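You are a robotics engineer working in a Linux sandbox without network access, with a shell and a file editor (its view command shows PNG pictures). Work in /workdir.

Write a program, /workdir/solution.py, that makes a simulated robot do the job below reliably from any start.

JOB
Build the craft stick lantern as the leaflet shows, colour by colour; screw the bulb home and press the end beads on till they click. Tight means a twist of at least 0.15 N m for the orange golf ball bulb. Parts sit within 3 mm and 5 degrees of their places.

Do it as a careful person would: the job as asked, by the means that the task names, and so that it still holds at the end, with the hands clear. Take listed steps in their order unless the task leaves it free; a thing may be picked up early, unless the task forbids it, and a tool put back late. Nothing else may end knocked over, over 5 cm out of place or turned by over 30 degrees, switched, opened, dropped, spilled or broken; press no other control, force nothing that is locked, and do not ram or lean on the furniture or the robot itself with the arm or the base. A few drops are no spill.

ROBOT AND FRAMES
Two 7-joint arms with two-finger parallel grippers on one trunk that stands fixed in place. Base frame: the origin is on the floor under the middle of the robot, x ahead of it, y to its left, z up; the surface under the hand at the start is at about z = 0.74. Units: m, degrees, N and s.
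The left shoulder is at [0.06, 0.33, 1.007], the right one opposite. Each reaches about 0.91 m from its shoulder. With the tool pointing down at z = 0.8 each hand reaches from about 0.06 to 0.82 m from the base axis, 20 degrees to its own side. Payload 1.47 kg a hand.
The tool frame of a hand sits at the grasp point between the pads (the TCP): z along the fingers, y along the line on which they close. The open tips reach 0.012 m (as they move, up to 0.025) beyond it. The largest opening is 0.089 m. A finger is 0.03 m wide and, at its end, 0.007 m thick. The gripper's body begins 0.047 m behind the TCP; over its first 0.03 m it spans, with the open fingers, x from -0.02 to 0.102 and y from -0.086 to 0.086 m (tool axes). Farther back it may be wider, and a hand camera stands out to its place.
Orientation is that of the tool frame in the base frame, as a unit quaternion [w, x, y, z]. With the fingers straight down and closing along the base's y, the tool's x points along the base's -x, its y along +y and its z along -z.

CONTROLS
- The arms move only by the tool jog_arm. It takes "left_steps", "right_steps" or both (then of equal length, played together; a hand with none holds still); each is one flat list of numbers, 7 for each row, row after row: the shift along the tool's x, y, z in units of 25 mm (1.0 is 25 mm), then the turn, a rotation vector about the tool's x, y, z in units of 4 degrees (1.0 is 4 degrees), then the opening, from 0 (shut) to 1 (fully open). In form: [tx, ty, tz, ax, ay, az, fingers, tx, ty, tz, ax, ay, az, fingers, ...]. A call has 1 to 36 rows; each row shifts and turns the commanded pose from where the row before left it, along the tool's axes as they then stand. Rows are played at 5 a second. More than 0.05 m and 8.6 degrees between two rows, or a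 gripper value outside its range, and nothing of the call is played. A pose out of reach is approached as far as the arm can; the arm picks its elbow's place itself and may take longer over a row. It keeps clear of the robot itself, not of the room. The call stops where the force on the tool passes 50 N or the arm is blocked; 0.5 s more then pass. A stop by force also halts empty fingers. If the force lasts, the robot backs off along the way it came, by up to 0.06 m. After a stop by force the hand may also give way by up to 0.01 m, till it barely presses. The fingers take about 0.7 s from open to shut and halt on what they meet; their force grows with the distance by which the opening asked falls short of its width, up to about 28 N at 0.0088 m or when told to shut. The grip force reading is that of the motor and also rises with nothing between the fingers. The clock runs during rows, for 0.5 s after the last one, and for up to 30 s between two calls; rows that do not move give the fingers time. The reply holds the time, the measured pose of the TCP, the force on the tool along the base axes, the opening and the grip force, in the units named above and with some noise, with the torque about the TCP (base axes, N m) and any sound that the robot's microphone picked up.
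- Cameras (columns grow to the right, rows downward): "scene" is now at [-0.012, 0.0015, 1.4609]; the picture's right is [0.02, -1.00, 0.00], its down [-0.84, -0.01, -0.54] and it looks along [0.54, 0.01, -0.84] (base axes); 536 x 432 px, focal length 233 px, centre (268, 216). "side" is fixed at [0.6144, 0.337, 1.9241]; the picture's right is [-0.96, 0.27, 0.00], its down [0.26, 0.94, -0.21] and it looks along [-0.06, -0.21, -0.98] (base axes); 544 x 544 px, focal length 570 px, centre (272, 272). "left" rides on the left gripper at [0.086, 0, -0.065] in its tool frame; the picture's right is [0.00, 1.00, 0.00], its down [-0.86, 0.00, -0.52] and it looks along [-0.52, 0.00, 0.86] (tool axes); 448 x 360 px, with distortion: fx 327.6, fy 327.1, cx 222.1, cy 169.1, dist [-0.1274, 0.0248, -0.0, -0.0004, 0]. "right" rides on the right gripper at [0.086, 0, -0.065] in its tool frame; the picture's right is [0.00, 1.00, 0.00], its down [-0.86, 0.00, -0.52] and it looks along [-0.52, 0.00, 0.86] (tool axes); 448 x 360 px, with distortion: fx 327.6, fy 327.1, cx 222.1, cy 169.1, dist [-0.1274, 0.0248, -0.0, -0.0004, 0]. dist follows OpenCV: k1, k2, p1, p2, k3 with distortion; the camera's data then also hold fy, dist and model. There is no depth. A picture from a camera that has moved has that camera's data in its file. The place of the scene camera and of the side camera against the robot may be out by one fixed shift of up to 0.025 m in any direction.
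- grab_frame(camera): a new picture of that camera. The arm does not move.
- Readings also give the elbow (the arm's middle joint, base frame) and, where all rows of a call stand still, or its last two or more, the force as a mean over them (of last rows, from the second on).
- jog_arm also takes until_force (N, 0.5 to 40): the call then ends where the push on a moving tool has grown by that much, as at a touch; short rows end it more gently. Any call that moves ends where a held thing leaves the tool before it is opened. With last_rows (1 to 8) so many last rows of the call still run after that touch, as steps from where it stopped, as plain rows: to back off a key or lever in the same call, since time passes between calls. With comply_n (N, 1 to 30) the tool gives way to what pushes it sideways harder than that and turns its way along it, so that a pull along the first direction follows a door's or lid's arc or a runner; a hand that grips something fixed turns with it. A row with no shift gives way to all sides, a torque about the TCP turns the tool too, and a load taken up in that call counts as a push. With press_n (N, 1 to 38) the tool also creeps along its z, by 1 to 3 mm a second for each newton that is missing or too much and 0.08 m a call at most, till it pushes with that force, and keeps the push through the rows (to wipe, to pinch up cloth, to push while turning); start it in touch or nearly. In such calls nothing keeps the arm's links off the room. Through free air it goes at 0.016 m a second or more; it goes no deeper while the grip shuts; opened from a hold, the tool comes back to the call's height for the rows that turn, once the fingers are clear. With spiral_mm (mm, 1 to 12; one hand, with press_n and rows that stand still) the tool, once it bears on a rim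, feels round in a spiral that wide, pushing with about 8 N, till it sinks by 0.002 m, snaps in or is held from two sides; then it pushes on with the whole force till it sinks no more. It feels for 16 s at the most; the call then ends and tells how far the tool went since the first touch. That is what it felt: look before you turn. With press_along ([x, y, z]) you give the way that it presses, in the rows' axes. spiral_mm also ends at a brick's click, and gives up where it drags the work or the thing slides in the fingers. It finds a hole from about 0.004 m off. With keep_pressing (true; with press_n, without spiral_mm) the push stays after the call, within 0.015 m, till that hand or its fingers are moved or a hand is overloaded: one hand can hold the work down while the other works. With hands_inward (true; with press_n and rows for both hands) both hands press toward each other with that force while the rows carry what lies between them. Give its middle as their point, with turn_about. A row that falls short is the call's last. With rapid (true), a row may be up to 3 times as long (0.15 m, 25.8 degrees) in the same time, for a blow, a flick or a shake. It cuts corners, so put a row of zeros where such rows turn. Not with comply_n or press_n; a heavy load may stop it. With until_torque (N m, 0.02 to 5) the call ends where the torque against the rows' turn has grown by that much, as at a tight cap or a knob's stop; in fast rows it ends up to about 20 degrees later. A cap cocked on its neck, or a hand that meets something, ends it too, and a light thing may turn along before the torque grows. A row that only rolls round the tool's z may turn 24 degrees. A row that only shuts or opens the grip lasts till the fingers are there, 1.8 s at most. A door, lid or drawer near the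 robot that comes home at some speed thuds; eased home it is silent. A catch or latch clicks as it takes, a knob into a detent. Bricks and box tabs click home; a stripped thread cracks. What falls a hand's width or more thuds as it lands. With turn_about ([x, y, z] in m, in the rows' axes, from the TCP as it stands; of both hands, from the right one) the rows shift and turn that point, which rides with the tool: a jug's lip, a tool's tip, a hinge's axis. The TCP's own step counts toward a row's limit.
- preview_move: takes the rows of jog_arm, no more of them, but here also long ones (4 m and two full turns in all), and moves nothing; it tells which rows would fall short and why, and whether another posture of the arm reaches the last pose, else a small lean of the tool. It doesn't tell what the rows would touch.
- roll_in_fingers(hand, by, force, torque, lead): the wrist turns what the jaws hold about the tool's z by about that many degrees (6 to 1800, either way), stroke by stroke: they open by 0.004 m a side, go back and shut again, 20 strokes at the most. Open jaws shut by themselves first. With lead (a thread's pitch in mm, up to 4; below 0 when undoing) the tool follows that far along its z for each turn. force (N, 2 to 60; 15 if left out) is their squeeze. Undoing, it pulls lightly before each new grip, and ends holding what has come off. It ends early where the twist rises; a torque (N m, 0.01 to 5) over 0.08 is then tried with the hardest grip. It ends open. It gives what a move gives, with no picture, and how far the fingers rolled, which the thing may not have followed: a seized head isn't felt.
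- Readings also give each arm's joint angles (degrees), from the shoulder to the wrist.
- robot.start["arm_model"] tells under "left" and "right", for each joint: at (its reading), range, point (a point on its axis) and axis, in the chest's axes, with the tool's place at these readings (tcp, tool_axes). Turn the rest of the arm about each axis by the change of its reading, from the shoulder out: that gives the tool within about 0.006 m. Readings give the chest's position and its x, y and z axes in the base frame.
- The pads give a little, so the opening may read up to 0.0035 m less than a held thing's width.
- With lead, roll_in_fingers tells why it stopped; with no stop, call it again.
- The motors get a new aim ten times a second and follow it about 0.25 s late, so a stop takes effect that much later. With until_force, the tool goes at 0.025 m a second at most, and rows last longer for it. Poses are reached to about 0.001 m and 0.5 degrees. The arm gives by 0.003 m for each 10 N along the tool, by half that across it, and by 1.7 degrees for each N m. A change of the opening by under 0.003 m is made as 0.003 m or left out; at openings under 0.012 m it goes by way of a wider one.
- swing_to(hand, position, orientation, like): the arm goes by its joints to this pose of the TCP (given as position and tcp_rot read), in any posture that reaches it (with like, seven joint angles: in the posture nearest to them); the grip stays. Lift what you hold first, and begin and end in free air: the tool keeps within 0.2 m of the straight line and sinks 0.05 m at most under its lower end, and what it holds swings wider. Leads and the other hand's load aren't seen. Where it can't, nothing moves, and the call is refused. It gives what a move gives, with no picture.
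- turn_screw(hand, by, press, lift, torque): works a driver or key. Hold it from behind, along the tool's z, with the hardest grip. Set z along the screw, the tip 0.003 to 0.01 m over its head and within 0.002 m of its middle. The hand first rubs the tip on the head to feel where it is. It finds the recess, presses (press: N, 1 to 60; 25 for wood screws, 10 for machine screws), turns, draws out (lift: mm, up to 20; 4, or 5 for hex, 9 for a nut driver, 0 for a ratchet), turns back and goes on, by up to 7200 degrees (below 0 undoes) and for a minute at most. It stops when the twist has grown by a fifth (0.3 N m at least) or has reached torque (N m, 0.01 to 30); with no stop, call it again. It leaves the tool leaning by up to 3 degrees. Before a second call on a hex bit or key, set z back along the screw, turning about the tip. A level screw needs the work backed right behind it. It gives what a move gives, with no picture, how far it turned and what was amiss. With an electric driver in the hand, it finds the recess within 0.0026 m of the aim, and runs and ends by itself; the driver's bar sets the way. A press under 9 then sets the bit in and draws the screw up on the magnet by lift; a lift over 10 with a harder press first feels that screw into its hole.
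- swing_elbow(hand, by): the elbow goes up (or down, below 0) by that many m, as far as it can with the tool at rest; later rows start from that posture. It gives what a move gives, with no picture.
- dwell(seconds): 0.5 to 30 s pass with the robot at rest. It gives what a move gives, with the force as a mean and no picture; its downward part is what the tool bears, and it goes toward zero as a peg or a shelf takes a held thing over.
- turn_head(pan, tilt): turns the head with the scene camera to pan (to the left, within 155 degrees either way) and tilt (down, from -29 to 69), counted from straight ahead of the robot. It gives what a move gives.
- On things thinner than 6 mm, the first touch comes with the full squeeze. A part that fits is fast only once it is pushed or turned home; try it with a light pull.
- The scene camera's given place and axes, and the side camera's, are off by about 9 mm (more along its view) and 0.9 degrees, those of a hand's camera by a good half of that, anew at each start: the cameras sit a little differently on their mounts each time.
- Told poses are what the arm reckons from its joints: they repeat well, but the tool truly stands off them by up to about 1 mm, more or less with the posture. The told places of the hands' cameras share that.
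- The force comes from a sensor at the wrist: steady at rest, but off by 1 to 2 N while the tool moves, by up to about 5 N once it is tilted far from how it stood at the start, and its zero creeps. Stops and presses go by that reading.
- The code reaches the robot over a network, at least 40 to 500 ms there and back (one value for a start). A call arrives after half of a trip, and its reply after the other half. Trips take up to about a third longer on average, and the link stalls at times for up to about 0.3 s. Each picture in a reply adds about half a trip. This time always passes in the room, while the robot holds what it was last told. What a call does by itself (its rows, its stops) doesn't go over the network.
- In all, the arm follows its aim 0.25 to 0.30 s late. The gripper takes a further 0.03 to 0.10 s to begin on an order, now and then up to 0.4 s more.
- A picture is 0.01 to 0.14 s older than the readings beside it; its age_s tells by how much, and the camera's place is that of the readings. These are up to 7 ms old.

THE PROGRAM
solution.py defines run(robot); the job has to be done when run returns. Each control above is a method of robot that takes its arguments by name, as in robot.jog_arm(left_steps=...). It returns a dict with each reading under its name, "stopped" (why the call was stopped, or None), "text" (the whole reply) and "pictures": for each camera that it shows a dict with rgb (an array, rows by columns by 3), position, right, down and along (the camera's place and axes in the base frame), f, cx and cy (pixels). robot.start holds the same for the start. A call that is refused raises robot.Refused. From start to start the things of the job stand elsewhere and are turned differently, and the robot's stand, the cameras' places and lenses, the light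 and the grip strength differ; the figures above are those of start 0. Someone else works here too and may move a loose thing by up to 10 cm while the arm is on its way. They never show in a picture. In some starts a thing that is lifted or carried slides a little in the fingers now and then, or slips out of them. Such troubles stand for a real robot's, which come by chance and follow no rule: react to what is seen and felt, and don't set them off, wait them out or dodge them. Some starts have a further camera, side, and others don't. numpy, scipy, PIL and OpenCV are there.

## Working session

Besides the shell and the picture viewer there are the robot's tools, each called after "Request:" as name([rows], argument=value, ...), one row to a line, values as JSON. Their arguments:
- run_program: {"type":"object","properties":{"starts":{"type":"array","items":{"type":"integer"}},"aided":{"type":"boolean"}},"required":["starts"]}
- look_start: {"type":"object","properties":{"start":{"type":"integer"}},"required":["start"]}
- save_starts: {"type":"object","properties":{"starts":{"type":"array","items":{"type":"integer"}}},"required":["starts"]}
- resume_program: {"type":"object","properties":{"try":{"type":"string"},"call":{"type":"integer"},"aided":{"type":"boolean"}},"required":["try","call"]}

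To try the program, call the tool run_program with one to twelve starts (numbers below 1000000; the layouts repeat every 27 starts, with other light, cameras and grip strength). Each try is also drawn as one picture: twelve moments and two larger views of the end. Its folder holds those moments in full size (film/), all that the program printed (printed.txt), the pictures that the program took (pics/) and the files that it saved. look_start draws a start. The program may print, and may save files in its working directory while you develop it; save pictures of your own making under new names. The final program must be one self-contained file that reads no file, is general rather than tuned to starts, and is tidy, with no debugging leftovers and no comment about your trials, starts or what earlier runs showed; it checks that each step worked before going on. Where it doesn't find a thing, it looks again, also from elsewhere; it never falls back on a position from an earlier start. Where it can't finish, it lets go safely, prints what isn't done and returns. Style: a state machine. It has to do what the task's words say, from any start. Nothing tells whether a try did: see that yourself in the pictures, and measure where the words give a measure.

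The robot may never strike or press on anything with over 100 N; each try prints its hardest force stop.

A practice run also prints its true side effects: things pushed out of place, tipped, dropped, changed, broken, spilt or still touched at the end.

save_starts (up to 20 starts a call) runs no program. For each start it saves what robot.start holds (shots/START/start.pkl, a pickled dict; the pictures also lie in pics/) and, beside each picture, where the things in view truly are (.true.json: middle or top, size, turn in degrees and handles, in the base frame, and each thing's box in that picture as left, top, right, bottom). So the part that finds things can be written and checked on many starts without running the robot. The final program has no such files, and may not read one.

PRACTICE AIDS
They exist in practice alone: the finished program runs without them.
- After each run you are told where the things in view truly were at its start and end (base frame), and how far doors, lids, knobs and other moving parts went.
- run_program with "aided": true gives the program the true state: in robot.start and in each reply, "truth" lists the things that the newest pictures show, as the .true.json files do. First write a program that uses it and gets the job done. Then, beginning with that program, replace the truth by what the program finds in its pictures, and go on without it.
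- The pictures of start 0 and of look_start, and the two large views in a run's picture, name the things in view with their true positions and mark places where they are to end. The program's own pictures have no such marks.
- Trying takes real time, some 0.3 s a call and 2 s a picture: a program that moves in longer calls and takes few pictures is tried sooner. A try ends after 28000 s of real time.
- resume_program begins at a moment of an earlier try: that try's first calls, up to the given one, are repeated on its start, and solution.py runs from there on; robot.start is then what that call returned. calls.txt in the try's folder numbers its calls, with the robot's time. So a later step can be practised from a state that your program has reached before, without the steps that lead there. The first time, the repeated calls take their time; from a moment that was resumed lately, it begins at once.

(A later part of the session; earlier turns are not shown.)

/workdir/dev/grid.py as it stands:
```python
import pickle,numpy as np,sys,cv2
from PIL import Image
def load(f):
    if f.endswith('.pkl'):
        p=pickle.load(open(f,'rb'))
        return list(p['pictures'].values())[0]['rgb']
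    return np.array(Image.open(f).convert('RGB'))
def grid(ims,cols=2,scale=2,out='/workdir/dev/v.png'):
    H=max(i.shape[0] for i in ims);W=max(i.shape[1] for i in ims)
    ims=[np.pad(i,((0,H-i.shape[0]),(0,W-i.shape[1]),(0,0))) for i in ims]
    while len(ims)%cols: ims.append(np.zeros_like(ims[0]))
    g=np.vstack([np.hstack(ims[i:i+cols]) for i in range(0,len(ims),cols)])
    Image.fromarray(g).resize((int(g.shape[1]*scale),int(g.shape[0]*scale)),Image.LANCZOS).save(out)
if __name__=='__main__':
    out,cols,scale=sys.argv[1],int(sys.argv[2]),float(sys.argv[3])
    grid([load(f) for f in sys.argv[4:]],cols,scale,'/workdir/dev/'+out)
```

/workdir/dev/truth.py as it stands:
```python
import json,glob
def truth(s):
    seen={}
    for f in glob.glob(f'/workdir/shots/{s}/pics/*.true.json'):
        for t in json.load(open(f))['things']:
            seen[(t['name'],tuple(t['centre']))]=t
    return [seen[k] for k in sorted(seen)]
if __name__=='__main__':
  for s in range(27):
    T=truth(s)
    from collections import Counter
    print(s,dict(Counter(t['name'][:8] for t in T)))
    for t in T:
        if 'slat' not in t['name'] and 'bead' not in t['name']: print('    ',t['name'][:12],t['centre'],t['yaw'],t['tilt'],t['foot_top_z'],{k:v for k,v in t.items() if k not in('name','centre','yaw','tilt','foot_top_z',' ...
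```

```bash
cd /workdir && cat src/d_vision.py src/e_find.py; cat dev/harness.py dev/rl.py dev/build.sh dev/ed.py dev/tr.sh
```

```text
# ---------------------------------------------------------------- pictures

MOUNT = pose((0.086, 0, -0.065), np.array([[0, 1, 0], [-0.8563, 0, -0.5165], [-0.5165, 0, 0.8563]]).T)


class Shot:
    """A picture of a hand camera, with its geometry."""

    def __init__(self, picture, tcp, gap, mount_error):
        axes = np.column_stack([picture["right"], picture["down"], picture["along"]])
        self.tool = pose(tcp, Rotation.from_matrix(axes @ MOUNT[:3, :3].T).as_matrix())
        self.remount(mount_error)
        self.focal = np.array([picture["f"], picture.get("fy", picture["f"])])
        self.centre = np.array([picture["cx"], picture["cy"]])
        self.dist = np.array(picture.get("dist", np.zeros(5)), float)
        self.rgb = picture["rgb"].astype(np.float32)
        self.size = self.rgb.shape[:2]
        self.smooth = cv2.GaussianBlur(self.rgb, (0, 0), 0.6)
        self.hidden = self.cover([Piece(corners(box)) for box in finger_boxes(gap)], self.tool, grow=9)
        self.colours = colour_maps(self.smooth, ~self.hidden)

    def remount(self, mount_error):
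        self.camera = self.tool @ MOUNT @ mount_error

    def without(self, pieces, grow=5):
        """The same picture with whatever these pieces cover left out."""
        shot = copy(self)
        shot.hidden = self.hidden | self.cover(pieces, np.eye(4), grow)
        return shot

    def shows(self, points, margin=4):
        """Which of the points are in the picture and not hidden."""
        pixels = self.project(points)
        columns, rows = np.clip(np.round(pixels).astype(int), 0, np.array(self.size[::-1]) - 1).T
        return self.inside(pixels, margin) & ~self.hidden[rows, columns].T & (self.rays(points)[1] > 0.03)

    @property
    def eye(self):
        return self.camera[:3, 3]

    def rays(self, points, camera=None):
        """Points as undistorted picture coordinates, and their depths."""
        local = apply(inv(self.camera if camera is None else camera), points)
        return local[..., :2] / np.maximum(local[..., 2:], 0.01), local[..., 2]

    def distort(self, xy):
        k1, k2, p1, p2, k3 = self.dist
        x, y = xy[..., 0], xy[..., 1]
        r2 = np.minimum(x * x + y * y, 1.5)
        scale = 1 + r2 * (k1 + r2 * (k2 + r2 * k3))
        tangential = np.stack([2 * p1 * x * y + p2 * (r2 + 2 * x * x), p1 * (r2 + 2 * y * y) + 2 * p2 * x * y], -1)
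        return (xy * scale[..., None] + tangential) * self.focal + self.centre

    def project(self, points, camera=None):
        return self.distort(self.rays(points, camera)[0])

    def direction(self, pixels):
        pixels = np.asarray(pixels, float)
        xy = (pixels - self.centre) / self.focal
        for _ in range(12):
            xy = xy + (pixels - self.distort(xy)) / self.focal
        return unit(np.concatenate([xy, np.ones_like(xy[..., :1])], -1) @ self.camera[:3, :3].T)

    def on_level(self, pixels, z):
        d = self.direction(pixels)
        return self.eye + d * ((z - self.eye[2]) / np.minimum(d[..., 2], -0.05))[..., None]

    def inside(self, pixels, margin=0):
        return np.all((pixels >= margin) & (pixels <= np.array(self.size[::-1]) - 1 - margin), -1)

    def cover(self, pieces, T, grow=1):
        """The pixels that a model at T covers."""
        mask = (self.draw(pieces, T)[0] >= 0).astype(np.uint8)
        return cv2.dilate(mask, cv2.getStructuringElement(cv2.MORPH_ELLIPSE, (grow, grow))) > 0

    def draw(self, pieces, T):
        """Paints the pieces far to near: the picture of their ranks, and each one's outline in its model."""
        eye = apply(inv(T), self.eye)
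        shown = [piece for piece in pieces if piece.views[0] <= abs(unit(eye - piece.middle)[2]) <= piece.views[1]]
        order = sorted(shown, key=lambda piece: -abs(eye[2] - piece.middle[2]) - 0.002 * norm(eye - piece.middle))
        ranks, outlines = np.full(self.size, -1, np.int16), []
        for rank, piece in enumerate(order):
            xy, depth = self.rays(apply(T, piece.points))
            if depth.min() < 0.012 or np.abs(xy).min(0).max() > 3:
                outlines.append((piece, None, None))
                continue
            hull = cv2.convexHull((xy * 1000).astype(np.float32), returnPoints=False)[:, 0]
            hull = np.append(hull, hull[0])
            run = np.append(0, np.cumsum(norm(np.diff(xy[hull], axis=0)) + 1e-9)) * self.focal[0]
            count = int(np.clip(run[-1] / 3, 12, 400))
            at = (np.arange(count) + 0.5) * run[-1] / count
            points = np.column_stack([np.interp(at, run, piece.points[hull, k]) for k in range(3)])
            pixels = self.project(apply(T, points))
            cv2.fillPoly(ranks, [np.round(np.clip(pixels, -2000, 2000) * 16).astype(np.int32)], rank, shift=4)
            outlines.append((piece, points, pixels))
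        return ranks, outlines

    def edges(self, pieces, T):
        """The visible outline of a model at T: model points, outward normals in the picture, and pieces."""
        ranks, outlines = self.draw(pieces, T)
        names = np.array([piece.colour for piece, _, _ in outlines] + [""])
        found = []
        for rank, (piece, points, pixels) in enumerate(outlines):
            if points is None or piece.weight == 0:
                continue
            tangent = unit(np.roll(pixels, -1, 0) - np.roll(pixels, 1, 0))
            normal = np.column_stack([tangent[:, 1], -tangent[:, 0]])
            keep = self.inside(pixels, 5)
            points, pixels, normal = points[keep], pixels[keep], normal[keep]
            within, beyond = (ranks[tuple(np.round(pixels + d * normal).astype(int).T[::-1])] for d in (-1.5, 2.0))
            keep = (within <= rank) & (beyond < rank) & (names[beyond] != piece.colour)
            keep &= ~self.hidden[tuple(np.round(pixels).astype(int).T[::-1])]
            found.append((points[keep], normal[keep], np.full(keep.sum(), piece)))
        if not found:
            return np.zeros((0, 3)), np.zeros((0, 2)), np.zeros(0, object)
        return tuple(np.concatenate(column) for column in zip(*found))


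def sample(image, pixels):
    pixels = pixels.astype(np.float32)
    return cv2.remap(image, pixels[..., 0], pixels[..., 1], cv2.INTER_LINEAR, borderMode=cv2.BORDER_REPLICATE)


def ramp(value, low, high):
    return np.clip((value - low) / (high - low), 0, 1)


def colour_maps(rgb, visible):
    """How much each pixel looks like each of the kit's colours, from 0 to 1."""
    top = rgb.max(2)
    grey = visible & (top - rgb.min(2) < 0.2 * top) & (top > 50) & (top < 240)
    cast = np.median(rgb[grey], 0) if grey.mean() > 0.05 else np.ones(3)
    balanced = rgb * np.clip(cast.mean() / cast * (0.97, 1.0, 1.02), 0.88, 1.12).astype(np.float32)
    hue, strength, value = cv2.split(cv2.cvtColor(balanced / 255, cv2.COLOR_RGB2HSV))

    def near(centre, width, edge):
        return ramp(np.abs(wrap(hue - centre)), width + edge, width)

    lit = ramp(value, 0.06, 0.14)
    return {
        "red": near(0, 8, 5) * ramp(strength, 0.35, 0.5) * lit,
        "green": near(125, 30, 20) * ramp(strength, 0.25, 0.4) * lit,
        "yellow": near(51, 7, 4) * ramp(strength, 0.52, 0.66) * ramp(value, 0.15, 0.3),
        "blue": near(220, 15, 12) * ramp(strength, 0.35, 0.55) * ramp(value, 0.04, 0.1),
        "orange": near(29, 7, 5) * ramp(strength, 0.55, 0.7) * lit,
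        "bright orange": near(28, 7, 5) * ramp(strength, 0.6, 0.74) * ramp(value, 0.38, 0.52),
        "brown": near(20, 8, 6) * ramp(strength, 0.25, 0.38) * ramp(value, 0.8, 0.65) * lit,
        "cream": near(38, 14, 12) * ramp(strength, 0.04, 0.09) * ramp(strength, 0.36, 0.28) * ramp(value, 0.3, 0.45),
        "grey": ramp(strength, 0.24, 0.16) * lit,
        "board": near(39, 6, 3) * ramp(strength, 0.16, 0.24) * ramp(strength, 0.68, 0.6) * lit,
        "coloured": ramp(strength, 0.25, 0.35) * lit,
    }


# how many pixels within its outline a colour may first show; glossy rims mirror their surroundings
VIVID = {"red": (1, 2), "green": (1, 2), "yellow": (1, 2), "blue": (2, 4), "orange": (2, 5, 9)}


def edge_strength(shot, pixels, normals, pieces, offsets):
    """How much the picture looks like each outline point at the offsets along its normal."""
    line = pixels[:, None] + normals[:, None] * offsets[:, None]
    out, along = normals[:, None], normals[:, None, ::-1] * (1, -1)
    step = sum(sample(shot.smooth, line + 0.8 * out + k * along) - sample(shot.smooth, line - 0.8 * out + k * along)
               for k in (-0.8, 0.8))
    contrast = norm(step) / 2
    belief = contrast / (contrast + 25) * ramp(contrast, 3, 8)
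    names = np.array([piece.colour for piece in pieces])
    for name in set(names) & set(VIVID):
        rows = names == name
        beyond, *within = (sample(shot.colours[name], line[rows] - d * out[rows]) for d in (-3, *VIVID[name]))
        belief[rows] *= (0.1 + 0.9 * np.max(within, 0)) * (1 - 0.7 * beyond)
    rows = names == "hole"
    belief[rows] *= np.where(step[rows].sum(2) > 0, 1, 0.2)
    return contrast, belief


class Fit:
    """A model's pose fitted to its outline in one or more pictures."""

    def __init__(self, shots, pieces, T, slack, reaches=(7, 5, 3, 2.5, 2)):
        """slack: how far T may be off, along (m) and about (degrees) its own axes."""
        self.shots, self.pose, self.support, self.score, self.seen = shots, T, 0.0, 0.0, 0
        prior = 1 / np.concatenate([slack[:3], np.radians(slack[3:])])
        change = np.zeros(6)
        for reach in reaches:
            matches = [self.match(shot, pieces, reach) for shot in shots]
            self.seen = sum(len(match[1]) for match in matches)
            if self.seen < 10:
                return

            def residuals(v):
                return np.concatenate([np.sum((shot.project(apply(T @ twist(v), points)) - target) * normals, 1)
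                                       for shot, points, normals, target, _, _ in matches])

            belief = np.concatenate([match[4] for match in matches])
            self.pieces = np.concatenate([match[5] for match in matches])
            trust = belief * [piece.weight for piece in self.pieces]
            r = residuals(change)
            J = np.column_stack([residuals(change + d) - r for d in np.eye(6) * 1e-5]) / 1e-5
            step = np.zeros(6)
            for scale in (reach, reach / 2, reach / 3.5):
                w = trust / (1 + ((r + J @ step) / scale) ** 2) ** 2
                H = J.T @ (J * w[:, None]) + np.diag(prior ** 2)
                step = -np.linalg.solve(H, J.T @ (w * r) + prior ** 2 * change)
            change = change + step
            self.pose, self.misses = T @ twist(change), r + J @ step
        self.good = (np.abs(self.misses) < 1.2) & (belief > 0.12)
        self.support = float(self.good.mean())
        self.score = float(np.sum(belief / (1 + (self.misses / 0.7) ** 2)) / (self.seen + 10))

    def match(self, shot, pieces, reach):
        points, normals, owners = shot.edges(pieces, self.pose)
        if not len(points):
            return shot, points, normals, normals, np.zeros(0), owners
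        pixels = shot.project(apply(self.pose, points))
        offsets = np.arange(-reach - 0.5, reach + 0.6, 0.5)
        contrast, belief = edge_strength(shot, pixels, normals, owners, offsets)
        before, at, after = contrast[:, :-2], contrast[:, 1:-1], contrast[:, 2:]
        belief = belief[:, 1:-1] * (at >= before) * (at > after)
        best = (np.arange(len(points)), np.argmax(belief * np.exp(-0.5 * (offsets[1:-1] / reach) ** 2), 1))
        fine = 0.25 * (after - before)[best] / np.maximum(2 * at - before - after, 1e-3)[best]
        target = pixels + normals * (offsets[1:-1][best[1]] + np.clip(fine, -0.3, 0.3))[:, None]
        return shot, points, normals, target, belief[best], owners

    def share(self, colour, unseen=0.0):
        """How much of the visible outline of that colour was found."""
        rows = [piece.colour == colour for piece in self.pieces] if self.seen >= 10 else []
        return float(self.good[rows].mean()) if sum(rows) > 5 else unseen


# ---------------------------------------------------------------- finding things in a picture

TABLE = 0.74           # rough height of the table; the pictures refine it
BOARD = 0.008          # thickness of the boards that most parts lie on
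CELL = 0.002


class Plan:
    """A colour of a picture redrawn as a plan of the level z."""

    def __init__(self, shot, image, z):
        h, w = shot.size
        rim = shot.on_level([(0, 0), (w / 2, 0), (w, 0), (0, h), (w / 2, h), (w, h)], z)[:, :2]
        self.low = np.maximum(rim.min(0), shot.eye[:2] - 0.45)
        high = np.maximum(np.minimum(rim.max(0), shot.eye[:2] + 0.45), self.low + 0.05)
        x, y = np.meshgrid(np.arange(self.low[0], high[0], CELL), np.arange(self.low[1], high[1], CELL))
        self.points = np.stack([x, y, np.full_like(x, z)], -1)
        pixels = shot.project(self.points)
        self.seen = (shot.inside(pixels) & (sample(shot.hidden.astype(np.float32), pixels) < 0.5)).astype(np.float32)
        self.value = sample(image.astype(np.float32), pixels) * self.seen

    def matches(self, distance, radius, yaws, least, count, seen=0.6, apart_by=0.012):
        """Where a shape stands out from its surroundings: (point, yaw); distance(x, y) is below 0 within it."""
        n = int(radius / CELL) + 5
        x, y = np.meshgrid(*[np.arange(-n, n + 1) * CELL] * 2)
        best, best_yaw = np.zeros_like(self.value), np.zeros_like(self.value)
        for yaw in yaws if self.value.sum() > 10 else ():
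            c, s = np.cos(np.radians(yaw)), np.sin(np.radians(yaw))
            d = distance(c * x + s * y, c * y - s * x)
            body, band = ((k / k.sum()).astype(np.float32) for k in (d < -0.001, (d > 0.002) & (d < 0.009)))
            cover, both = (cv2.filter2D(image, -1, kernel, borderType=cv2.BORDER_CONSTANT)
                           for image, kernel in ((self.seen, body), (self.value, body - band)))
            score = np.where(cover > seen, both / np.sqrt(np.maximum(cover, seen)), 0)
            best_yaw[score > best] = yaw
            best = np.maximum(best, score)
        peaks = np.argwhere((best > least) & (best == ndimage.maximum_filter(best, 2 * int(apart_by / CELL) + 1)))
        peaks = sorted(map(tuple, peaks), key=lambda cell: -best[cell])[:count]
        return [(self.points[cell], float(best_yaw[cell])) for cell in peaks]


def stick_distance(x, y):
    return np.hypot(np.maximum(np.abs(x) - 0.065, 0), y) - 0.009


def round_blobs(shot, colour, radius, z):
    """The middles of patches of a colour that are about as wide as a ball of that radius at height z."""
    mask = ndimage.binary_fill_holes(shot.colours[colour] > 0.5)
    depth = cv2.GaussianBlur(cv2.distanceTransform(np.pad(mask, 1).astype(np.uint8), cv2.DIST_L2, 5), (0, 0), 1)
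    labels, count = ndimage.label(mask)
    for row, column in ndimage.maximum_position(depth[1:-1, 1:-1], labels, range(1, count + 1)):
        distance = shot.rays(shot.on_level((column, row), z))[1]
< truncated lines 284-285 >
....focal[0]) ** 2
        if 0.65 * radius < size < 1.4 * radius and area < 8 * radius ** 2 and not shot.hidden[row, column]:
            yield shot.on_level((column, row), z)


def plate_spots(shot, table):
    """Rough poses of the bare base, by its brown plate."""
    def distance(x, y):
        return np.maximum(np.abs(x), np.abs(y)) - 0.08

    plan = Plan(shot, shot.colours["brown"], table + PLATE_TOP)
    return [pose(point - UP * PLATE_TOP) @ turn("z", yaw)
            for point, yaw in plan.matches(distance, 0.115, range(0, 90, 4), 0.3, 2, seen=0.65)]


def calibrate(sightings):
    """How the camera sits on its mount, from the holes of slats seen from several sides: (shot, pose) pairs."""
    ends = np.array([(-PITCH, 0, LAYER), (PITCH, 0, LAYER)])
    slats, seen = [], []
    for shot, T in sightings:
        holes = apply(T, ends)
        pixels = shot.project(holes)
        if T[2, 2] < 0.9 or not shot.shows(holes, 8).all():
            continue
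        same = [k for k, slat in enumerate(slats) if norm((slat - holes).mean(0)[:2]) < 0.02]
        if not same:
            slats.append(holes)
        k = same[0] if same else len(slats) - 1
        seen.append((shot, k, pixels if np.dot(slats[k][1] - slats[k][0], T[:3, 0]) > 0 else pixels[::-1]))
    if len(seen) - len(slats) < 4:
        return None

    def residuals(x, levels=None):
        points = np.array(slats) + x[6:].reshape(-1, 2, 3)
        error = MOUNT @ twist(x[:6])
        misses = [(shot.project(points[k], shot.tool @ error) - pixels).ravel() for shot, k, pixels in seen]
        lengths = (norm(points[:, 0] - points[:, 1]) - 2 * PITCH) / 0.0005
        heights = [] if levels is None else (points[..., 2] - levels).ravel() / 0.001
        return np.concatenate(misses + [lengths, heights, x[:3] / 0.04, x[3:6] / 0.06, x[6:] / 0.2])

    x = least_squares(residuals, np.zeros(6 + 6 * len(slats)), x_scale=1e-3, loss="soft_l1").x
    tops = np.array(slats)[..., 2] + x[6:].reshape(-1, 2, 3)[..., 2]
    levels = TABLE + LAYER + BOARD * (tops > np.median(tops) - BOARD / 2)
    for loss in ("soft_l1", "cauchy"):
        x = least_squares(residuals, x, x_scale=1e-3, loss=loss, f_scale=0.3, args=(levels,)).x
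    return twist(x[:6]) if np.median(np.abs(residuals(x)[:4 * len(seen)])) < 0.5 else None


def triangulate(shots, pixels):
    """Where the rays of two pictures come closest, and by how much they miss."""
    a, b = (shot.direction(p) for shot, p in zip(shots, pixels))
    across = np.cross(a, b)
    between = shots[1].eye - shots[0].eye
    depth = np.sum(np.cross(between, b) * across, 1) / np.maximum(np.sum(across ** 2, 1), 1e-9)
    return shots[0].eye + a * depth[:, None], np.abs(unit(across) @ between)


def find_leaflet(shots, table):
    """The standing leaflet from two pictures side by side: the pose of its foot's middle, its width and its top."""
    greys = [cv2.cvtColor(shot.rgb.astype(np.uint8), cv2.COLOR_RGB2GRAY) for shot in shots]
    sift = cv2.SIFT_create(contrastThreshold=0.02)
    (first, a), (second, b) = (sift.detectAndCompute(grey, (~shot.hidden).astype(np.uint8))
                               for grey, shot in zip(greys, shots))
    if min(len(first), len(second)) < 30:
        return None
    pairs = [best for best, other in cv2.BFMatcher().knnMatch(a, b, 2) if best.distance < 0.8 * other.distance]
    if len(pairs) < 30:
        return None
    points, miss = triangulate(shots, ([first[m.queryIdx].pt for m in pairs], [second[m.trainIdx].pt for m in pairs]))
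    points = points[(miss < 0.003) & (points[:, 2] > table + 0.015) & (norm(points - shots[0].eye) < 0.9)]
    if len(points) < 30:
        return None
    trios = points[np.random.default_rng(0).integers(len(points), size=(300, 3))]
    normals = unit(np.cross(trios[:, 1] - trios[:, 0], trios[:, 2] - trios[:, 0]))
    near = np.abs(np.sum((points - trios[:, :1]) * normals[:, None], 2)) < 0.004
    points = points[near[np.argmax(near.sum(1) * (np.abs(normals[:, 2]) < 0.8) * (norm(normals) > 0.5))]]
    if len(points) < 30:
        return None
    middle = points.mean(0)
    normal = np.linalg.svd(points - middle, full_matrices=False)[2][2]
    normal *= np.sign(np.dot(normal, shots[0].eye - middle))
    sheet = frame_from(middle, normal, np.cross(UP, normal))
    sheet = sheet @ shift(y=(table - middle[2]) / sheet[2, 1])
    (left, _, _), (right, top, _) = np.percentile(apply(inv(sheet), points), (0.5, 99.5), axis=0)
    return sheet @ shift(x=(left + right) / 2), right - left + 0.03, top + 0.015


import pickle, time, zlib, os, functools, traceback
np.set_printoptions(precision=4, suppress=True, linewidth=170)
def fmt(T): return 'None' if T is None else f"{(T[:3,3]*1000).round(1)} ypr {Rotation.from_matrix(T[:3,:3]).as_euler('ZYX',degrees=True).round(1)}"
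def report(f):
    if f.seen < 10: return 'unseen'
    names=np.array([p.colour for p in f.pieces])
    return f'sc {f.score:.2f} '+' '.join(f"{c}:{(names==c).sum()}/{f.good[names==c].mean():.2f}" for c in sorted(set(names)))
class Spy:
    def __init__(s, robot):
        s._r = robot; s.start = robot.start; s.Refused = robot.Refused; s.n = 0; s.t = 0; s.log = open('trace.txt', 'w'); s.truth = robot.start.get('truth'); s.pics = {}
    def say(s, *a): print(*a, file=s.log, flush=True)
    def __getattr__(s, name):
        f = getattr(s._r, name)
        def g(**kw):
            s.n += 1
            try: r = f(**kw)
            except s._r.Refused as e:
                s.say(s.n, name, 'REFUSED', e); raise
            h = kw.get('hand') or ('left' if 'left_steps' in kw else 'right' if 'right_steps' in kw else None)
            opts = ' '.join(f"{k[:5]}={len(v) // 7 if k.endswith('steps') else v}" for k, v in kw.items() if k not in ('like', 'position', 'orientation', 'hand', 'press_along'))
            line = f'{s.n} {name[:5]} {opts}'
            if h and 'time_s' in r:
                s.t = r['time_s']; w,x,y,z = r[h+'_tcp_rot']; M = Rotation.from_quat([x,y,z,w]).as_matrix()
                line += f" t={s.t} {h[0]} p{r[h+'_position']} z{M[:,2].round(2)} F{r[h+'_contact_force']} T{r[h+'_wrist_torque']} g {r[h+'_finger_gap']} J{np.round(r[h+'_joint angles']).astype(int)}"
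            if r.get('stopped'): line += ' STOP ' + str(r['stopped'])
            extra = [l for l in r['text'].split('\n') if not l.startswith(('time_s', 'left_', 'right_', 'chest', 'head', 'taken', 'left joints', 'right joints', 'stopped'))]
            if extra: line += ' | ' + ' | '.join(extra)
            s.say(line)
            if 'truth' in r: s.truth = r['truth']
            return r
        return g
def snapshot(job):
    w = job.world; P = lambda p: None if p is None else (p.kind.name, p.pose)
    return dict(world=dict(table=w.table, leaflet=w.leaflet, base=w.base, surveyed=w.surveyed), built=[P(p) for p in w.built], parts=[P(p) for p in w.parts],
        votes=zlib.compress(w.votes.astype(np.float16).tobytes(), 1), steps=[(k.name, list(pl)) for k, pl in job.steps],
        arms=[dict({k: getattr(a, k) for k in ('aim', 'opening', 'mount_error', 'parked', 'clicked')}, reply={k: v for k, v in a.reply.items() if k not in ('pictures', 'truth')}, held=P(a.held), grasp=a.grasp and tuple(a.grasp)) for a in job.crew.arms],
        arm=job.arm and job.arm.name, part=P(job.part), index=w.parts.index(job.part) if job.part in w.parts else None, job=dict(place=job.place, tries=job.tries, failed=list(job.failed)))
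def restore(job, d):
    K = {k.name: k for k in KINDS}; P = lambda p: None if p is None else Part(K[p[0]], p[1]); w = job.world
    vars(w).update(d['world']); w.built = [P(p) for p in d['built']]; w.parts = [P(p) for p in d['parts']]
    w.votes = np.frombuffer(zlib.decompress(d['votes']), np.float16).reshape(w.votes.shape).astype(np.float32)
    job.steps = [(K[k], pl) for k, pl in d['steps']]; vars(job).update(d['job'])
    for a, e in zip(job.crew.arms, d['arms']):
        vars(a).update(e); a.held = P(e['held']); a.grasp = e['grasp'] and Grasp(*e['grasp'])
        if a.name == d['arm']: job.arm = a
    job.part = P(d['part']) if d['index'] is None else w.parts[d['index']]
STATES = 'survey choose search inspect pick clear_away route set_down lay_aside hand_over mount find_lantern check push_down screw press_bead done recover stop'.split()
def run(robot):
    spy = Spy(robot); snaps = []; shots = {}
    if RESUME:
        old = pickle.load(open(RESUME[0], 'rb')); spy.start = dict(old['start']); spy.n = RESUME[1]
    def wrap_state(name):
        f = getattr(Job, name)
        @functools.wraps(f)
        def g(job):
            snaps.append((spy.n, name, snapshot(job)))
            spy.say('==', name, job.steps[0][0].name if job.steps else '', 'call', spy.n, 't', spy.t, 'tries', job.tries)
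            t0 = time.process_time()
            try: nxt = f(job)
            except Trouble as e: spy.say('!!', name, e); raise
            if name == 'survey': spy.say('  base', fmt(job.world.base), [fmt(a.mount_error) for a in job.crew.arms], [(p.kind.name[:3], round(float(p.pose[2, 2]), 1)) for p in job.world.parts if p.pose[2, 2] < 0.9], len(job.world.parts))
            if name == 'inspect': spy.say('  part', fmt(job.part.pose), 'axis', job.part.pose[:3, 2].round(2))
            if name == 'route': spy.say('  choice', round(job.choice.cost, 1), fmt(job.choice.tool))
            if name in ("set_down", "clear_away", "hand_over", "search", 'lay_aside', 'find_lantern', 'push_down') and VERBOSE: print(f'[{spy.n}] {name}', job.kind.name)
            if name == 'done' and STOP_AFTER and len(job.world.built) >= STOP_AFTER: return None
            return nxt
        setattr(Job, name, g)
    for name in STATES: wrap_state(name)
    def after(cls, name, tell):
        f = getattr(cls, name)
        def g(*a, **k):
            r = f(*a, **k); tell(r, *a); return r
        setattr(cls, name, g)
    after(Crew, 'look', lambda r, c, arm: shots.__setitem__(spy.n, (arm.name, arm.tool[:3, 3], arm.gap, spy.truth)))
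    after(Crew, 'look_in_hand', lambda r, c, arm: spy.say('  held', fmt(arm.held.pose), 'world', fmt(r.tool @ arm.held.pose), 'rel', fmt(inv(c.world.base) @ r.tool @ arm.held.pose)))
    after(World, 'fit_base', lambda r, w, *a: len(a) == 2 and spy.say('  base', r and fmt(r.pose), r and report(r)))
    after(World, 'fit_mounted', lambda r, w, sh, k, place: spy.say('  seat', r is not None and fmt(inv(place) @ r)))
    after(Routes, 'pick', lambda c, r, part, *a: spy.say('  pickplan', part.middle.round(3), round(c.cost, 1), c.arm and c.arm.name, c.grasp and c.grasp.exact, c.tool is not None and c.tool[:3, 2].round(2)))
    after(Job, 'try_twist', lambda r, *a: spy.say('  twist', r))
    job = Job(spy)
    if RESUME:
        n, name, d = [s for s in old['snaps'] if s[0] == RESUME[1] and s[1] == RESUME[2]][0]
        restore(job, d); job.survey = getattr(job, name)
    try: job.run()
    except Exception:
        spy.say(traceback.format_exc()); print(traceback.format_exc()[-700:])
    finally:
        pickle.dump(dict(snaps=snaps, shots=shots, start={k: v for k, v in spy.start.items() if k != 'pictures'}), open('snaps.pkl', 'wb'))
        print('calls', spy.n, 'time', spy.t, 'built', len(job.world.built))
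# helpers to reload a run
from lib import *
class Run:
    def __init__(s, name):
        s.name = name; d = pickle.load(open(f'/workdir/runs/{name}/snaps.pkl','rb')); s.snaps=d['snaps']; s.shots=d['shots']; s.start=d['start']
        s.K={k.name:k for k in KINDS}
        fs=sorted((f.split('/')[-1][:-4] for f in glob.glob(f'/workdir/runs/{name}/pics/*.png')),key=lambda f:int(f.split('_')[0])); fs=[f for f in fs if not f.startswith('000')]
        if len(fs)!=len(s.shots): print('pics',len(fs),'shots',len(s.shots))
        s.files=dict(zip(sorted(s.shots)[::-1],fs[::-1]))
    def snap(s, call, state=None):
        c=[x for x in s.snaps if x[0]<=call and (state is None or x[1]==state)]
        return c[-1][2]
    def last(s): return s.snaps[-1][2]
    def shot(s, n, M=None):
        arm,tcp,gap,_=s.shots[n]
        if M is None: M=s.last()['arms'][0 if arm=='left' else 1]['mount_error']
        f=s.files[n]
        return Shot(loadpic(s.name,f),tcp,gap,M)
    def part(s,p): return None if p is None else Part(s.K[p[0]],p[1])
    def job(s, call, state=None):
        import zlib
        d=s.snap(call,state); r=R(); r.start=s.start; r.Refused=Exception; job=Job(r); P=s.part; w=job.world
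        vars(w).update(d['world']); w.built = [P(p) for p in d['built']]; w.parts = [P(p) for p in d['parts']]
        w.votes = np.frombuffer(zlib.decompress(d['votes']), np.float16).reshape(w.votes.shape).astype(np.float32)
        job.steps = [(s.K[k], pl) for k, pl in d['steps']]; vars(job).update(d['job'])
        for a, e in zip(job.crew.arms, d['arms']):
            vars(a).update(e); a.held = P(e['held']); a.grasp = e['grasp'] and Grasp(*e['grasp'])
            if a.name == d['arm']: job.arm = a
        job.part = P(d['part']) if d['index'] is None else w.parts[d['index']]
        return job
def save(ims,cols=2,path='/workdir/dev/v.png'):
    h=max(i.shape[0] for i in ims);w=max(i.shape[1] for i in ims); rows=(len(ims)+cols-1)//cols
    out=np.zeros((rows*h,cols*w,3),np.uint8)
    for k,i in enumerate(ims): out[k//cols*h:k//cols*h+i.shape[0],k%cols*w:k%cols*w+i.shape[1]]=i
    cv2.imwrite(path,out[...,::-1])
def fitview(sh,pieces,f,scale=3,crop=True):
    im=cv2.resize(sh.rgb.astype(np.uint8),None,fx=scale,fy=scale,interpolation=cv2.INTER_CUBIC)
    m=cv2.resize(sh.hidden.astype(np.uint8),None,fx=scale,fy=scale,interpolation=0); im[(m-cv2.erode(m,np.ones((3,3))))>0]=(255,0,255)
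    _,P,n,t,b,o=f.match(sh,pieces,2)
    if not len(P): return im
    uv=sh.project(apply(f.pose,P)); miss=np.sum((uv-t)*n,1)
    for u,mi,be in zip(uv,miss,b):
        c=(0,255,255) if abs(mi)<1.2 and be>0.12 else (255,0,0) if be>0.12 else (255,255,0)
        cv2.circle(im,tuple(np.round(((u+0.5)*scale-0.5)*16).astype(int)),16,c,-1,cv2.LINE_AA,4)
    if crop:
        lo=np.maximum((uv.min(0)-20)*scale,0).astype(int); hi=((uv.max(0)+20)*scale).astype(int); im=im[lo[1]:hi[1],lo[0]:hi[0]]
    return im
#!/bin/bash
# usage: build.sh [python assignments]
cd /workdir
{ cat src/*.py; echo; echo "RESUME=None; STOP_AFTER=0; VERBOSE=1"; echo "$1"; cat dev/harness.py; } > solution.py
python -c "import ast;ast.parse(open('solution.py').read())" && python -m pyflakes solution.py 2>/dev/null | grep -v redefinition | head
def sub(f,a,b,n=1):
    f='/workdir/src/'+f if '/' not in f else f
    s=open(f).read(); assert s.count(a)>=1,(f,a); open(f,'w').write(s.replace(a,b) if n==0 else s.replace(a,b,n))
def between(f,a,b,new):
    f='/workdir/src/'+f if '/' not in f else f
    s=open(f).read(); i=s.index(a); j=s.index(b,i) if b else len(s); open(f,'w').write(s[:i]+new+s[j:])
#!/bin/bash
# tr.sh run fromcall tocall
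awk -v a=$2 -v b=$3 '/^[0-9]+ /{n=$1} n>=a && n<=b' /workdir/runs/$1/trace.txt | grep -v 'grab_' | sed -E 's/ J\[[^]]*\]//; s/jog_a //' | cut -c1-${4:-210}
```

```bash
cd /workdir && cat dev/lib.py | head -60; ls runs/020_start0; cat runs/020_start0/printed.txt | head -40; dev/tr.sh 020_start0 30 110 200
```

```text
import glob,pickle,sys,json
sys.path.insert(0,'/workdir/dev')
for f in sorted(glob.glob('/workdir/src/*.py')): exec(compile(open(f).read(),f,'exec'))
np.set_printoptions(precision=4,suppress=True,linewidth=170)
from grid import grid
from truth import truth
def loadlog(run): return {e['name']:e for e in pickle.load(open(f'/workdir/runs/{run}/log.pkl','rb'))}
def loadpic(run,name):
    from PIL import Image
    p=json.load(open(f'/workdir/runs/{run}/pics/{name}.json')); p['rgb']=np.array(Image.open(f'/workdir/runs/{run}/pics/{name}.png').convert('RGB')); return p
def overlay(sh,items,scale=3,box=None):
    im=cv2.resize(sh.rgb.astype(np.uint8),None,fx=scale,fy=scale,interpolation=cv2.INTER_CUBIC)
    m=cv2.resize(sh.hidden.astype(np.uint8),None,fx=scale,fy=scale,interpolation=0)
    im[(m-cv2.erode(m,np.ones((3,3))))>0]=(255,0,255)
    allp=[]
    for pieces,T in items:
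        P,n,o=sh.edges(pieces,T)
        if not len(P): continue
        uv=sh.project(apply(T,P)); allp.append(uv)
        for u in uv: cv2.circle(im,tuple(np.round(((u+0.5)*scale-0.5)*16).astype(int)),12,(0,255,255),-1,cv2.LINE_AA,4)
    if box and allp:
        a=np.vstack(allp);c=((a.min(0)+a.max(0))/2*scale).astype(int); im=np.pad(im,((box,box),(box,box),(0,0))); im=im[c[1]:c[1]+2*box,c[0]:c[0]+2*box]
    return im
def report(f):
    if f.seen<10: return 'unseen'
    names=np.array([p.colour for p in f.pieces])
    return ' '.join(f"{c}:{(names==c).sum()}/{f.good[names==c].mean():.2f}/{-np.median(f.misses[(names==c)&f.good]) if (f.good&(names==c)).any() else 0:+.2f}" for c in sorted(set(names)))
def fmt(T): return f"{(T[:3,3]*1000).round(1)} ypr {Rotation.from_matrix(T[:3,:3]).as_euler('ZYX',degrees=True).round(2)}"
mounts=pickle.load(open('/workdir/dev/mounts.pkl','rb'))
def mk(e,M): return Shot(e['pic'],e['tool'][:3,3],e['gap'],M)
def world_from(s,verbose=True):
    import time
    L=loadlog(f'015_start{s}'); S={k:mk(e,mounts[s,e['hand']]) for k,e in L.items()}
    w=World(); w.leaflet=find_leaflet([S['leaf0'],S['leaf1']],0.74)
    w.base=w.find_base(S['rightbase']).pose
    t0=time.time()
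    for k in S:
        if k[-1] in '0123' and k[:-1] in ('left','right') or k in('rightbase','rightframe'): w.observe(S[k])
    if verbose: print(s,'observe',round(time.time()-t0,1),[(p.kind.name[:3],round(float(p.pose[2,2]),1)) for p in w.parts if p.pose[2,2]<0.95],len(w.parts))
    return w
def show(t,spots=()):
    h=np.clip((t.height-0.73)/0.06,0,1)*255
    im=np.dstack([h]*3).astype(np.uint8); im[t.other]=(255,0,0); im[~t.seen&(t.height<=t.floor),2]=120
    for p in spots: cv2.circle(im,tuple(((p[:2]-ORIGIN)/CELL).astype(int)[::-1]),4,(0,255,0),-1)
    return im[::-1,::-1][80:470,40:-20].copy()
class R: pass
def arms_of(s):
    r=R(); r.start=pickle.load(open(f'/workdir/shots/{s}/start.pkl','rb')); return [Arm(r,h) for h in ('left','right')]
def desc(c):
    if c.tool is None: return 'none'
    return f"{c.cost:.1f} {c.arm.name} p{c.tool[:3,3].round(3)} z{c.tool[:3,2].round(2)} x{c.tool[:3,0].round(2)} ex={c.grasp.exact}"
import time
calls.txt
film
film.png
pics
printed.txt
snaps.pkl
solution.py
trace.txt
[81] set_down bulb
pick: the right arm did not get through: out of reach
inspect: the right arm did not get through: out of reach
inspect: the right arm did not get through: out of reach
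inspect: the right arm did not get through: out of reach
inspect: the right arm did not get through: out of reach
pick: the right hand did not get through: out of reach
pick: the right hand did not get through: out of reach
pick: the right arm did not get through: out of reach
pick: the right hand did not get through: out of reach
pick: the right hand did not get through: out of reach
inspect: the right hand did not get through: out of reach
inspect: the right hand did not get through: out of reach
inspect: the right hand did not get through: out of reach
inspect: the right hand did not get through: out of reach
Not done: 1 x bulb.
Not done: 2 x green slat.
Not done: 2 x yellow slat.
Not done: 2 x red slat.
Not done: 2 x green slat.
Not done: 2 x yellow slat.
Not done: 2 x red slat.
Not done: 1 x handle frame.
Not done: 4 x bead.
calls 234 time 375.5 built 0
30 right=1 t=48.1 r p[0.4713, 0.0617, 1.0098] z[ 0.51  0.   -0.86] F[-0.3, 0.3, -0.3] T[-0.05, -0.07, -0.01] g 0.0888
32 swing  t=50.0 r p[0.5071, 0.031, 1.0117] z[ 0.28  0.01 -0.96] F[-0.3, 0.2, -0.2] T[-0.04, -0.07, -0.01] g 0.0888
33 right=1 t=50.9 r p[0.507, 0.031, 1.0117] z[ 0.28  0.   -0.96] F[-0.3, 0.2, -0.4] T[-0.03, -0.07, 0.0] g 0.0888
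35 swing  t=53.9 r p[0.6993, 0.0498, 1.0467] z[ 0.61  0.28 -0.74] F[0.1, 0.2, -0.3] T[0.0, -0.04, 0.01] g 0.0888
36 right=1 t=54.8 r p[0.6993, 0.0498, 1.0467] z[ 0.61  0.28 -0.74] F[-0.1, 0.2, -0.3] T[0.0, -0.05, 0.01] g 0.0888
38 swing  t=57.9 r p[0.429, -0.3507, 1.2998] z[ 0.82  0.   -0.57] F[0.1, 0.3, -0.5] T[-0.01, -0.08, -0.03] g 0.0888
39 swing  t=59.8 l p[0.5307, 0.3665, 1.1097] z[ 0.51  0.   -0.86] F[0.8, -0.6, -0.2] T[0.09, 0.08, 0.04] g 0.0888
40 left_=1 t=60.7 l p[0.5306, 0.3666, 1.11] z[ 0.52  0.   -0.86] F[0.9, -0.8, -0.3] T[0.11, 0.09, 0.06] g 0.0888
42 swing  t=65.1 l p[0.5902, 0.4353, 0.9421] z[-0.  0. -1.] F[0.6, 0.1, -0.2] T[-0.02, 0.08, 0.01] g 0.0888
43 left_=1 t=66.0 l p[0.5903, 0.4352, 0.9422] z[-0.  0. -1.] F[0.3, 0.1, -0.6] T[0.01, 0.05, 0.0] g 0.0888
45 swing  t=70.1 l p[0.5944, 0.3665, 0.9424] z[ 0.    0.01 -1.  ] F[0.3, -0.2, -0.2] T[0.03, 0.05, 0.0] g 0.0888
46 swing  t=72.6 l p[0.5896, 0.2974, 0.942] z[-0.  0. -1.] F[0.4, -0.1, -0.3] T[0.02, 0.05, -0.01] g 0.0888
47 left_=1 t=73.5 l p[0.5898, 0.2975, 0.942] z[-0.  0. -1.] F[0.4, -0.1, -0.3] T[0.01, 0.07, -0.01] g 0.0888
49 swing  t=77.5 l p[0.5997, 0.3423, 0.9553] z[ 0.09  0.09 -0.99] F[0.2, -0.1, -0.1] T[0.02, 0.03, 0.0] g 0.0888
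50 swing  t=79.8 l p[0.6056, 0.3826, 0.9726] z[ 0.19  0.18 -0.97] F[0.1, -0.6, -0.5] T[0.1, 0.03, 0.02] g 0.0888
51 left_=1 t=80.7 l p[0.6057, 0.3823, 0.9726] z[ 0.18  0.18 -0.97] F[0.3, -0.3, 0.0] T[0.04, 0.05, 0.02] g 0.0888
  pickplan [0.836 0.131 0.759] inf None None False
  pickplan [0.836 0.131 0.759] inf None None False
  base [510.1  66.4 740.3] ypr [66.3  0.1 -0.1] ['[ 2.6  3.4 10.1] ypr [-0.3  0.6 -0.5]', '[-4.  -0.5 -1.9] ypr [-0.  -0.2  0.1]'] [('bul', 0.2)] 18
== choose bulb call 52 t 80.7 tries 0
== inspect bulb call 52 t 80.7 tries 0
53 swing  t=104.6 l p[0.5992, -0.309, 0.8672] z[ 0.44 -0.54 -0.72] F[0.5, -1.6, -0.4] T[0.18, 0.01, 0.05] g 0.0888
54 left_=1 t=105.5 l p[0.5997, -0.3077, 0.8679] z[ 0.45 -0.54 -0.72] F[0.4, -1.9, -0.4] T[0.21, 0.01, 0.1] g 0.0888
56 swing  t=109.3 l p[0.5596, -0.3267, 0.8552] z[ 0.55 -0.52 -0.65] F[0.4, -2.3, -0.4] T[0.23, 0.0, 0.14] g 0.0888
57 left_=1 t=110.2 l p[0.5595, -0.3268, 0.8552] z[ 0.55 -0.52 -0.65] F[0.6, -2.2, -0.3] T[0.23, 0.03, 0.13] g 0.0888
59 swing  t=114.6 l p[0.6743, 0.0826, 1.1946] z[ 0.73 -0.26 -0.63] F[0.3, -1.5, -0.9] T[0.14, -0.06, 0.17] g 0.0888
60 swing  t=118.5 l p[0.4303, 0.35, 1.2999] z[ 0.82 -0.01 -0.57] F[0.8, -1.4, 0.2] T[0.16, 0.09, 0.18] g 0.0888
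61 swing  t=121.1 r p[0.6155, -0.4183, 0.8761] z[ 0.26  0.21 -0.94] F[-0.1, 0.1, -0.2] T[-0.03, -0.04, 0.02] g 0.0888
62 right=1 t=122.0 r p[0.6154, -0.4181, 0.8765] z[ 0.26  0.21 -0.94] F[-0.1, 0.3, -0.2] T[-0.04, -0.03, 0.01] g 0.0888
  part [ 586.4 -359.5  751.5] ypr [-24.6  77.  -14.5] axis [ 0.96 -0.16  0.22]
== pick bulb call 63 t 122.0 tries 0
  pickplan [ 0.636 -0.368  0.763] 22.9 right True [-0.45  0.08 -0.89]
  pickplan [ 0.636 -0.368  0.763] 16.0 right False [ 0.04 -0.01 -1.  ]
64 swing  t=127.5 r p[0.6353, -0.3678, 0.8237] z[ 0.04 -0.01 -1.  ] F[-0.2, -0.1, -0.2] T[0.01, -0.04, 0.0] g 0.0888
65 right=1 t=128.8 r p[0.6353, -0.3679, 0.824] z[ 0.04 -0.01 -1.  ] F[0.0, 0.0, -0.4] T[-0.01, 0.0, 0.0] g 0.0568
66 right=1 t=129.7 r p[0.6353, -0.3679, 0.8239] z[ 0.04 -0.01 -1.  ] F[-0.1, 0.1, -0.3] T[-0.02, -0.02, 0.0] g 0.0568
68 right=1 t=130.9 r p[0.6348, -0.3678, 0.8128] z[ 0.04 -0.01 -1.  ] F[0.0, 0.5, -0.3] T[-0.08, -0.01, 0.0] g 0.0568
69 right=8 until=4 t=133.2 r p[0.6359, -0.3678, 0.7748] z[ 0.04 -0.01 -1.  ] F[0.1, 0.0, -0.5] T[0.0, 0.0, 0.0] g 0.0568
70 right=1 t=134.1 r p[0.6354, -0.3678, 0.7749] z[ 0.04 -0.01 -1.  ] F[-0.1, 0.0, -0.2] T[-0.01, -0.03, 0.0] g 0.0568
72 right=1 t=136.2 r p[0.6354, -0.3679, 0.775] z[ 0.04 -0.01 -1.  ] F[-0.1, -0.2, -0.2] T[0.03, -0.03, -0.09] g 0.0444
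73 right=5 t=137.9 r p[0.6352, -0.368, 0.8246] z[ 0.04 -0.01 -1.  ] F[0.2, 0.1, -0.8] T[-0.01, 0.02, -0.1] g 0.0444
74 right=1 t=138.8 r p[0.6351, -0.368, 0.8245] z[ 0.04 -0.01 -1.  ] F[0.2, 0.1, -0.7] T[-0.01, 0.01, -0.1] g 0.0444
  held [-50.9   0.1  20.4] ypr [  -1.   -79.7 -179.7] world [ 585.8 -359.8  802. ] ypr [-9.1 77.2 -0.3] rel [-359.8 -240.8   61.1] ypr [-75.1  77.3   0. ]
== route bulb call 75 t 138.8 tries 0
  choice 7.6 [370.9 230.2 773.9] ypr [ 149.2   -4.7 -180. ]
== set_down bulb call 75 t 138.8 tries 0
76 right=4 t=141.9 r p[0.6347, -0.368, 0.924] z[ 0.04 -0.01 -1.  ] F[0.1, 0.0, -0.8] T[0.01, 0.0, -0.1] g 0.0444
77 swing  t=144.7 r p[0.3707, 0.2301, 0.9548] z[-0.07  0.05 -1.  ] F[0.0, -0.1, -0.5] T[0.01, -0.01, 0.01] g 0.0444
78 right=7 t=146.9 r p[0.3702, 0.2304, 0.8141] z[-0.07  0.04 -1.  ] F[-0.2, 0.0, -0.8] T[0.01, -0.04, 0.0] g 0.0444
79 right=10 until=3 t=149.9 r p[0.3702, 0.2303, 0.776] z[-0.07  0.04 -1.  ] F[-0.1, 0.0, -0.5] T[0.0, -0.02, 0.0] g 0.0444 STOP stopped in row 10 (right hand): the force on the tool changed by as much
80 right=1 t=151.0 r p[0.3702, 0.2304, 0.7761] z[-0.07  0.04 -1.  ] F[0.0, 0.0, -0.3] T[0.01, 0.0, 0.01] g 0.0548
81 right=5 t=152.7 r p[0.3705, 0.2299, 0.8262] z[-0.07  0.04 -1.  ] F[0.0, 0.1, -0.6] T[-0.02, 0.0, 0.0] g 0.0548
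== inspect bulb call 81 t 152.7 tries 1
82 right=1 t=154.2 r p[0.3706, 0.2301, 0.8264] z[-0.07  0.04 -1.  ] F[0.0, 0.2, -0.3] T[-0.02, -0.01, 0.0] g 0.0696
83 right=4 t=155.9 r p[0.3662, 0.2308, 0.889] z[-0.16  0.11 -0.98] F[0.1, 0.5, -0.3] T[-0.04, 0.02, 0.02] g 0.0696
84 right=1 t=156.8 r p[0.3661, 0.2309, 0.8889] z[-0.16  0.11 -0.98] F[0.1, -0.1, -0.1] T[0.02, 0.01, 0.0] g 0.0696
86 swing  t=161.0 r p[0.4273, 0.2387, 0.8778] z[-0.35  0.15 -0.92] F[0.3, 0.0, -0.5] T[0.05, 0.04, 0.02] g 0.0696
87 right=1 t=161.9 r p[0.4271, 0.2389, 0.8785] z[-0.35  0.15 -0.92] F[0.1, 0.0, -0.3] T[0.03, 0.02, 0.01] g 0.0696
89 swing  t=165.9 r p[0.3721, 0.1668, 0.8993] z[ 0.2   0.48 -0.86] F[-0.1, 0.0, -0.5] T[0.03, -0.03, 0.03] g 0.0696
90 right=2 t=167.0 r p[0.3729, 0.167, 0.8693] z[ 0.2   0.47 -0.86] F[0.0, 0.2, -0.3] T[0.01, -0.02, 0.03] g 0.0696
91 right=1 t=167.9 r p[0.3729, 0.1671, 0.8698] z[ 0.2   0.47 -0.86] F[0.0, 0.2, -0.4] T[0.02, -0.03, 0.03] g 0.0696
  part [414.5 206.9 752. ] ypr [150.8  79.    2.5] axis [-0.83  0.52  0.19]
== pick bulb call 92 t 167.9 tries 1
  pickplan [0.372 0.234 0.762] 1.3 right True [ 0.73 -0.45 -0.52]
93 right=1 t=171.0 r p[0.3726, 0.1668, 0.8988] z[ 0.2   0.47 -0.86] F[0.0, -0.1, -0.1] T[0.02, -0.01, 0.04] g 0.0696
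94 swing_to REFUSED it found no way there; nothing moved
95 right=16 t=174.0 r p[0.2969, 0.1683, 0.8028] z[ 0.32 -0.24 -0.92] F[0.1, 0.2, -0.3] T[-0.05, -0.03, -0.03] g 0.0696 | right hand out of reach, approached as far as the arm can: row 11 (row 11: the 
!! pick the right arm did not get through: out of reach
== recover bulb call 95 t 174.0 tries 2
96 right=1 t=175.0 r p[0.2965, 0.1685, 0.8029] z[ 0.32 -0.24 -0.92] F[0.0, 0.3, -0.4] T[-0.06, -0.04, -0.04] g 0.0696
== choose bulb call 97 t 175.0 tries 2
== inspect bulb call 97 t 175.0 tries 2
98 right=1 t=177.1 r p[0.296, 0.1677, 0.8318] z[ 0.32 -0.24 -0.92] F[-0.2, 0.0, -0.8] T[-0.05, -0.08, -0.01] g 0.0696
99 swing_to REFUSED it found no way there; nothing moved
100 right=8 t=180.0 r p[0.321, 0.2102, 0.861] z[ 0.45 -0.09 -0.89] F[0.0, 0.1, -0.2] T[-0.02, -0.03, -0.01] g 0.0696 | right hand out of reach, approached as far as the arm can: row 6 (row 6: the arm 
!! inspect the right arm did not get through: out of reach
== recover bulb call 100 t 180.0 tries 3
101 right=1 t=181.0 r p[0.321, 0.21, 0.8609] z[ 0.45 -0.09 -0.89] F[0.1, 0.1, -0.4] T[-0.02, -0.02, 0.0] g 0.0696
== choose bulb call 102 t 181.0 tries 3
== inspect bulb call 102 t 181.0 tries 3
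103 swing_to REFUSED it found no way there; nothing moved
104 right=8 t=185.5 r p[0.3372, 0.2539, 0.8804] z[ 0.45 -0.26 -0.85] F[-0.1, 0.0, -0.4] T[-0.03, -0.06, -0.02] g 0.0696
105 right=1 t=186.4 r p[0.3372, 0.2539, 0.8807] z[ 0.45 -0.26 -0.85] F[0.0, 0.2, -0.4] T[-0.05, -0.05, -0.03] g 0.0696
107 swing  t=190.2 r p[0.3989, 0.1965, 0.8793] z[-0.14  0.11 -0.98] F[-0.2, 0.0, -0.3] T[0.01, -0.03, 0.0] g 0.0696
108 right=1 t=191.1 r p[0.3993, 0.1965, 0.8796] z[-0.14  0.11 -0.99] F[-0.1, 0.2, -0.4] T[-0.01, -0.02, 0.01] g 0.0696
110 right=2 t=193.9 r p[0.3664, 0.1455, 0.8799] z[-0.13  0.11 -0.99] F[0.2, 0.0, -0.4] T[0.02, 0.03, 0.01] g 0.0696
```

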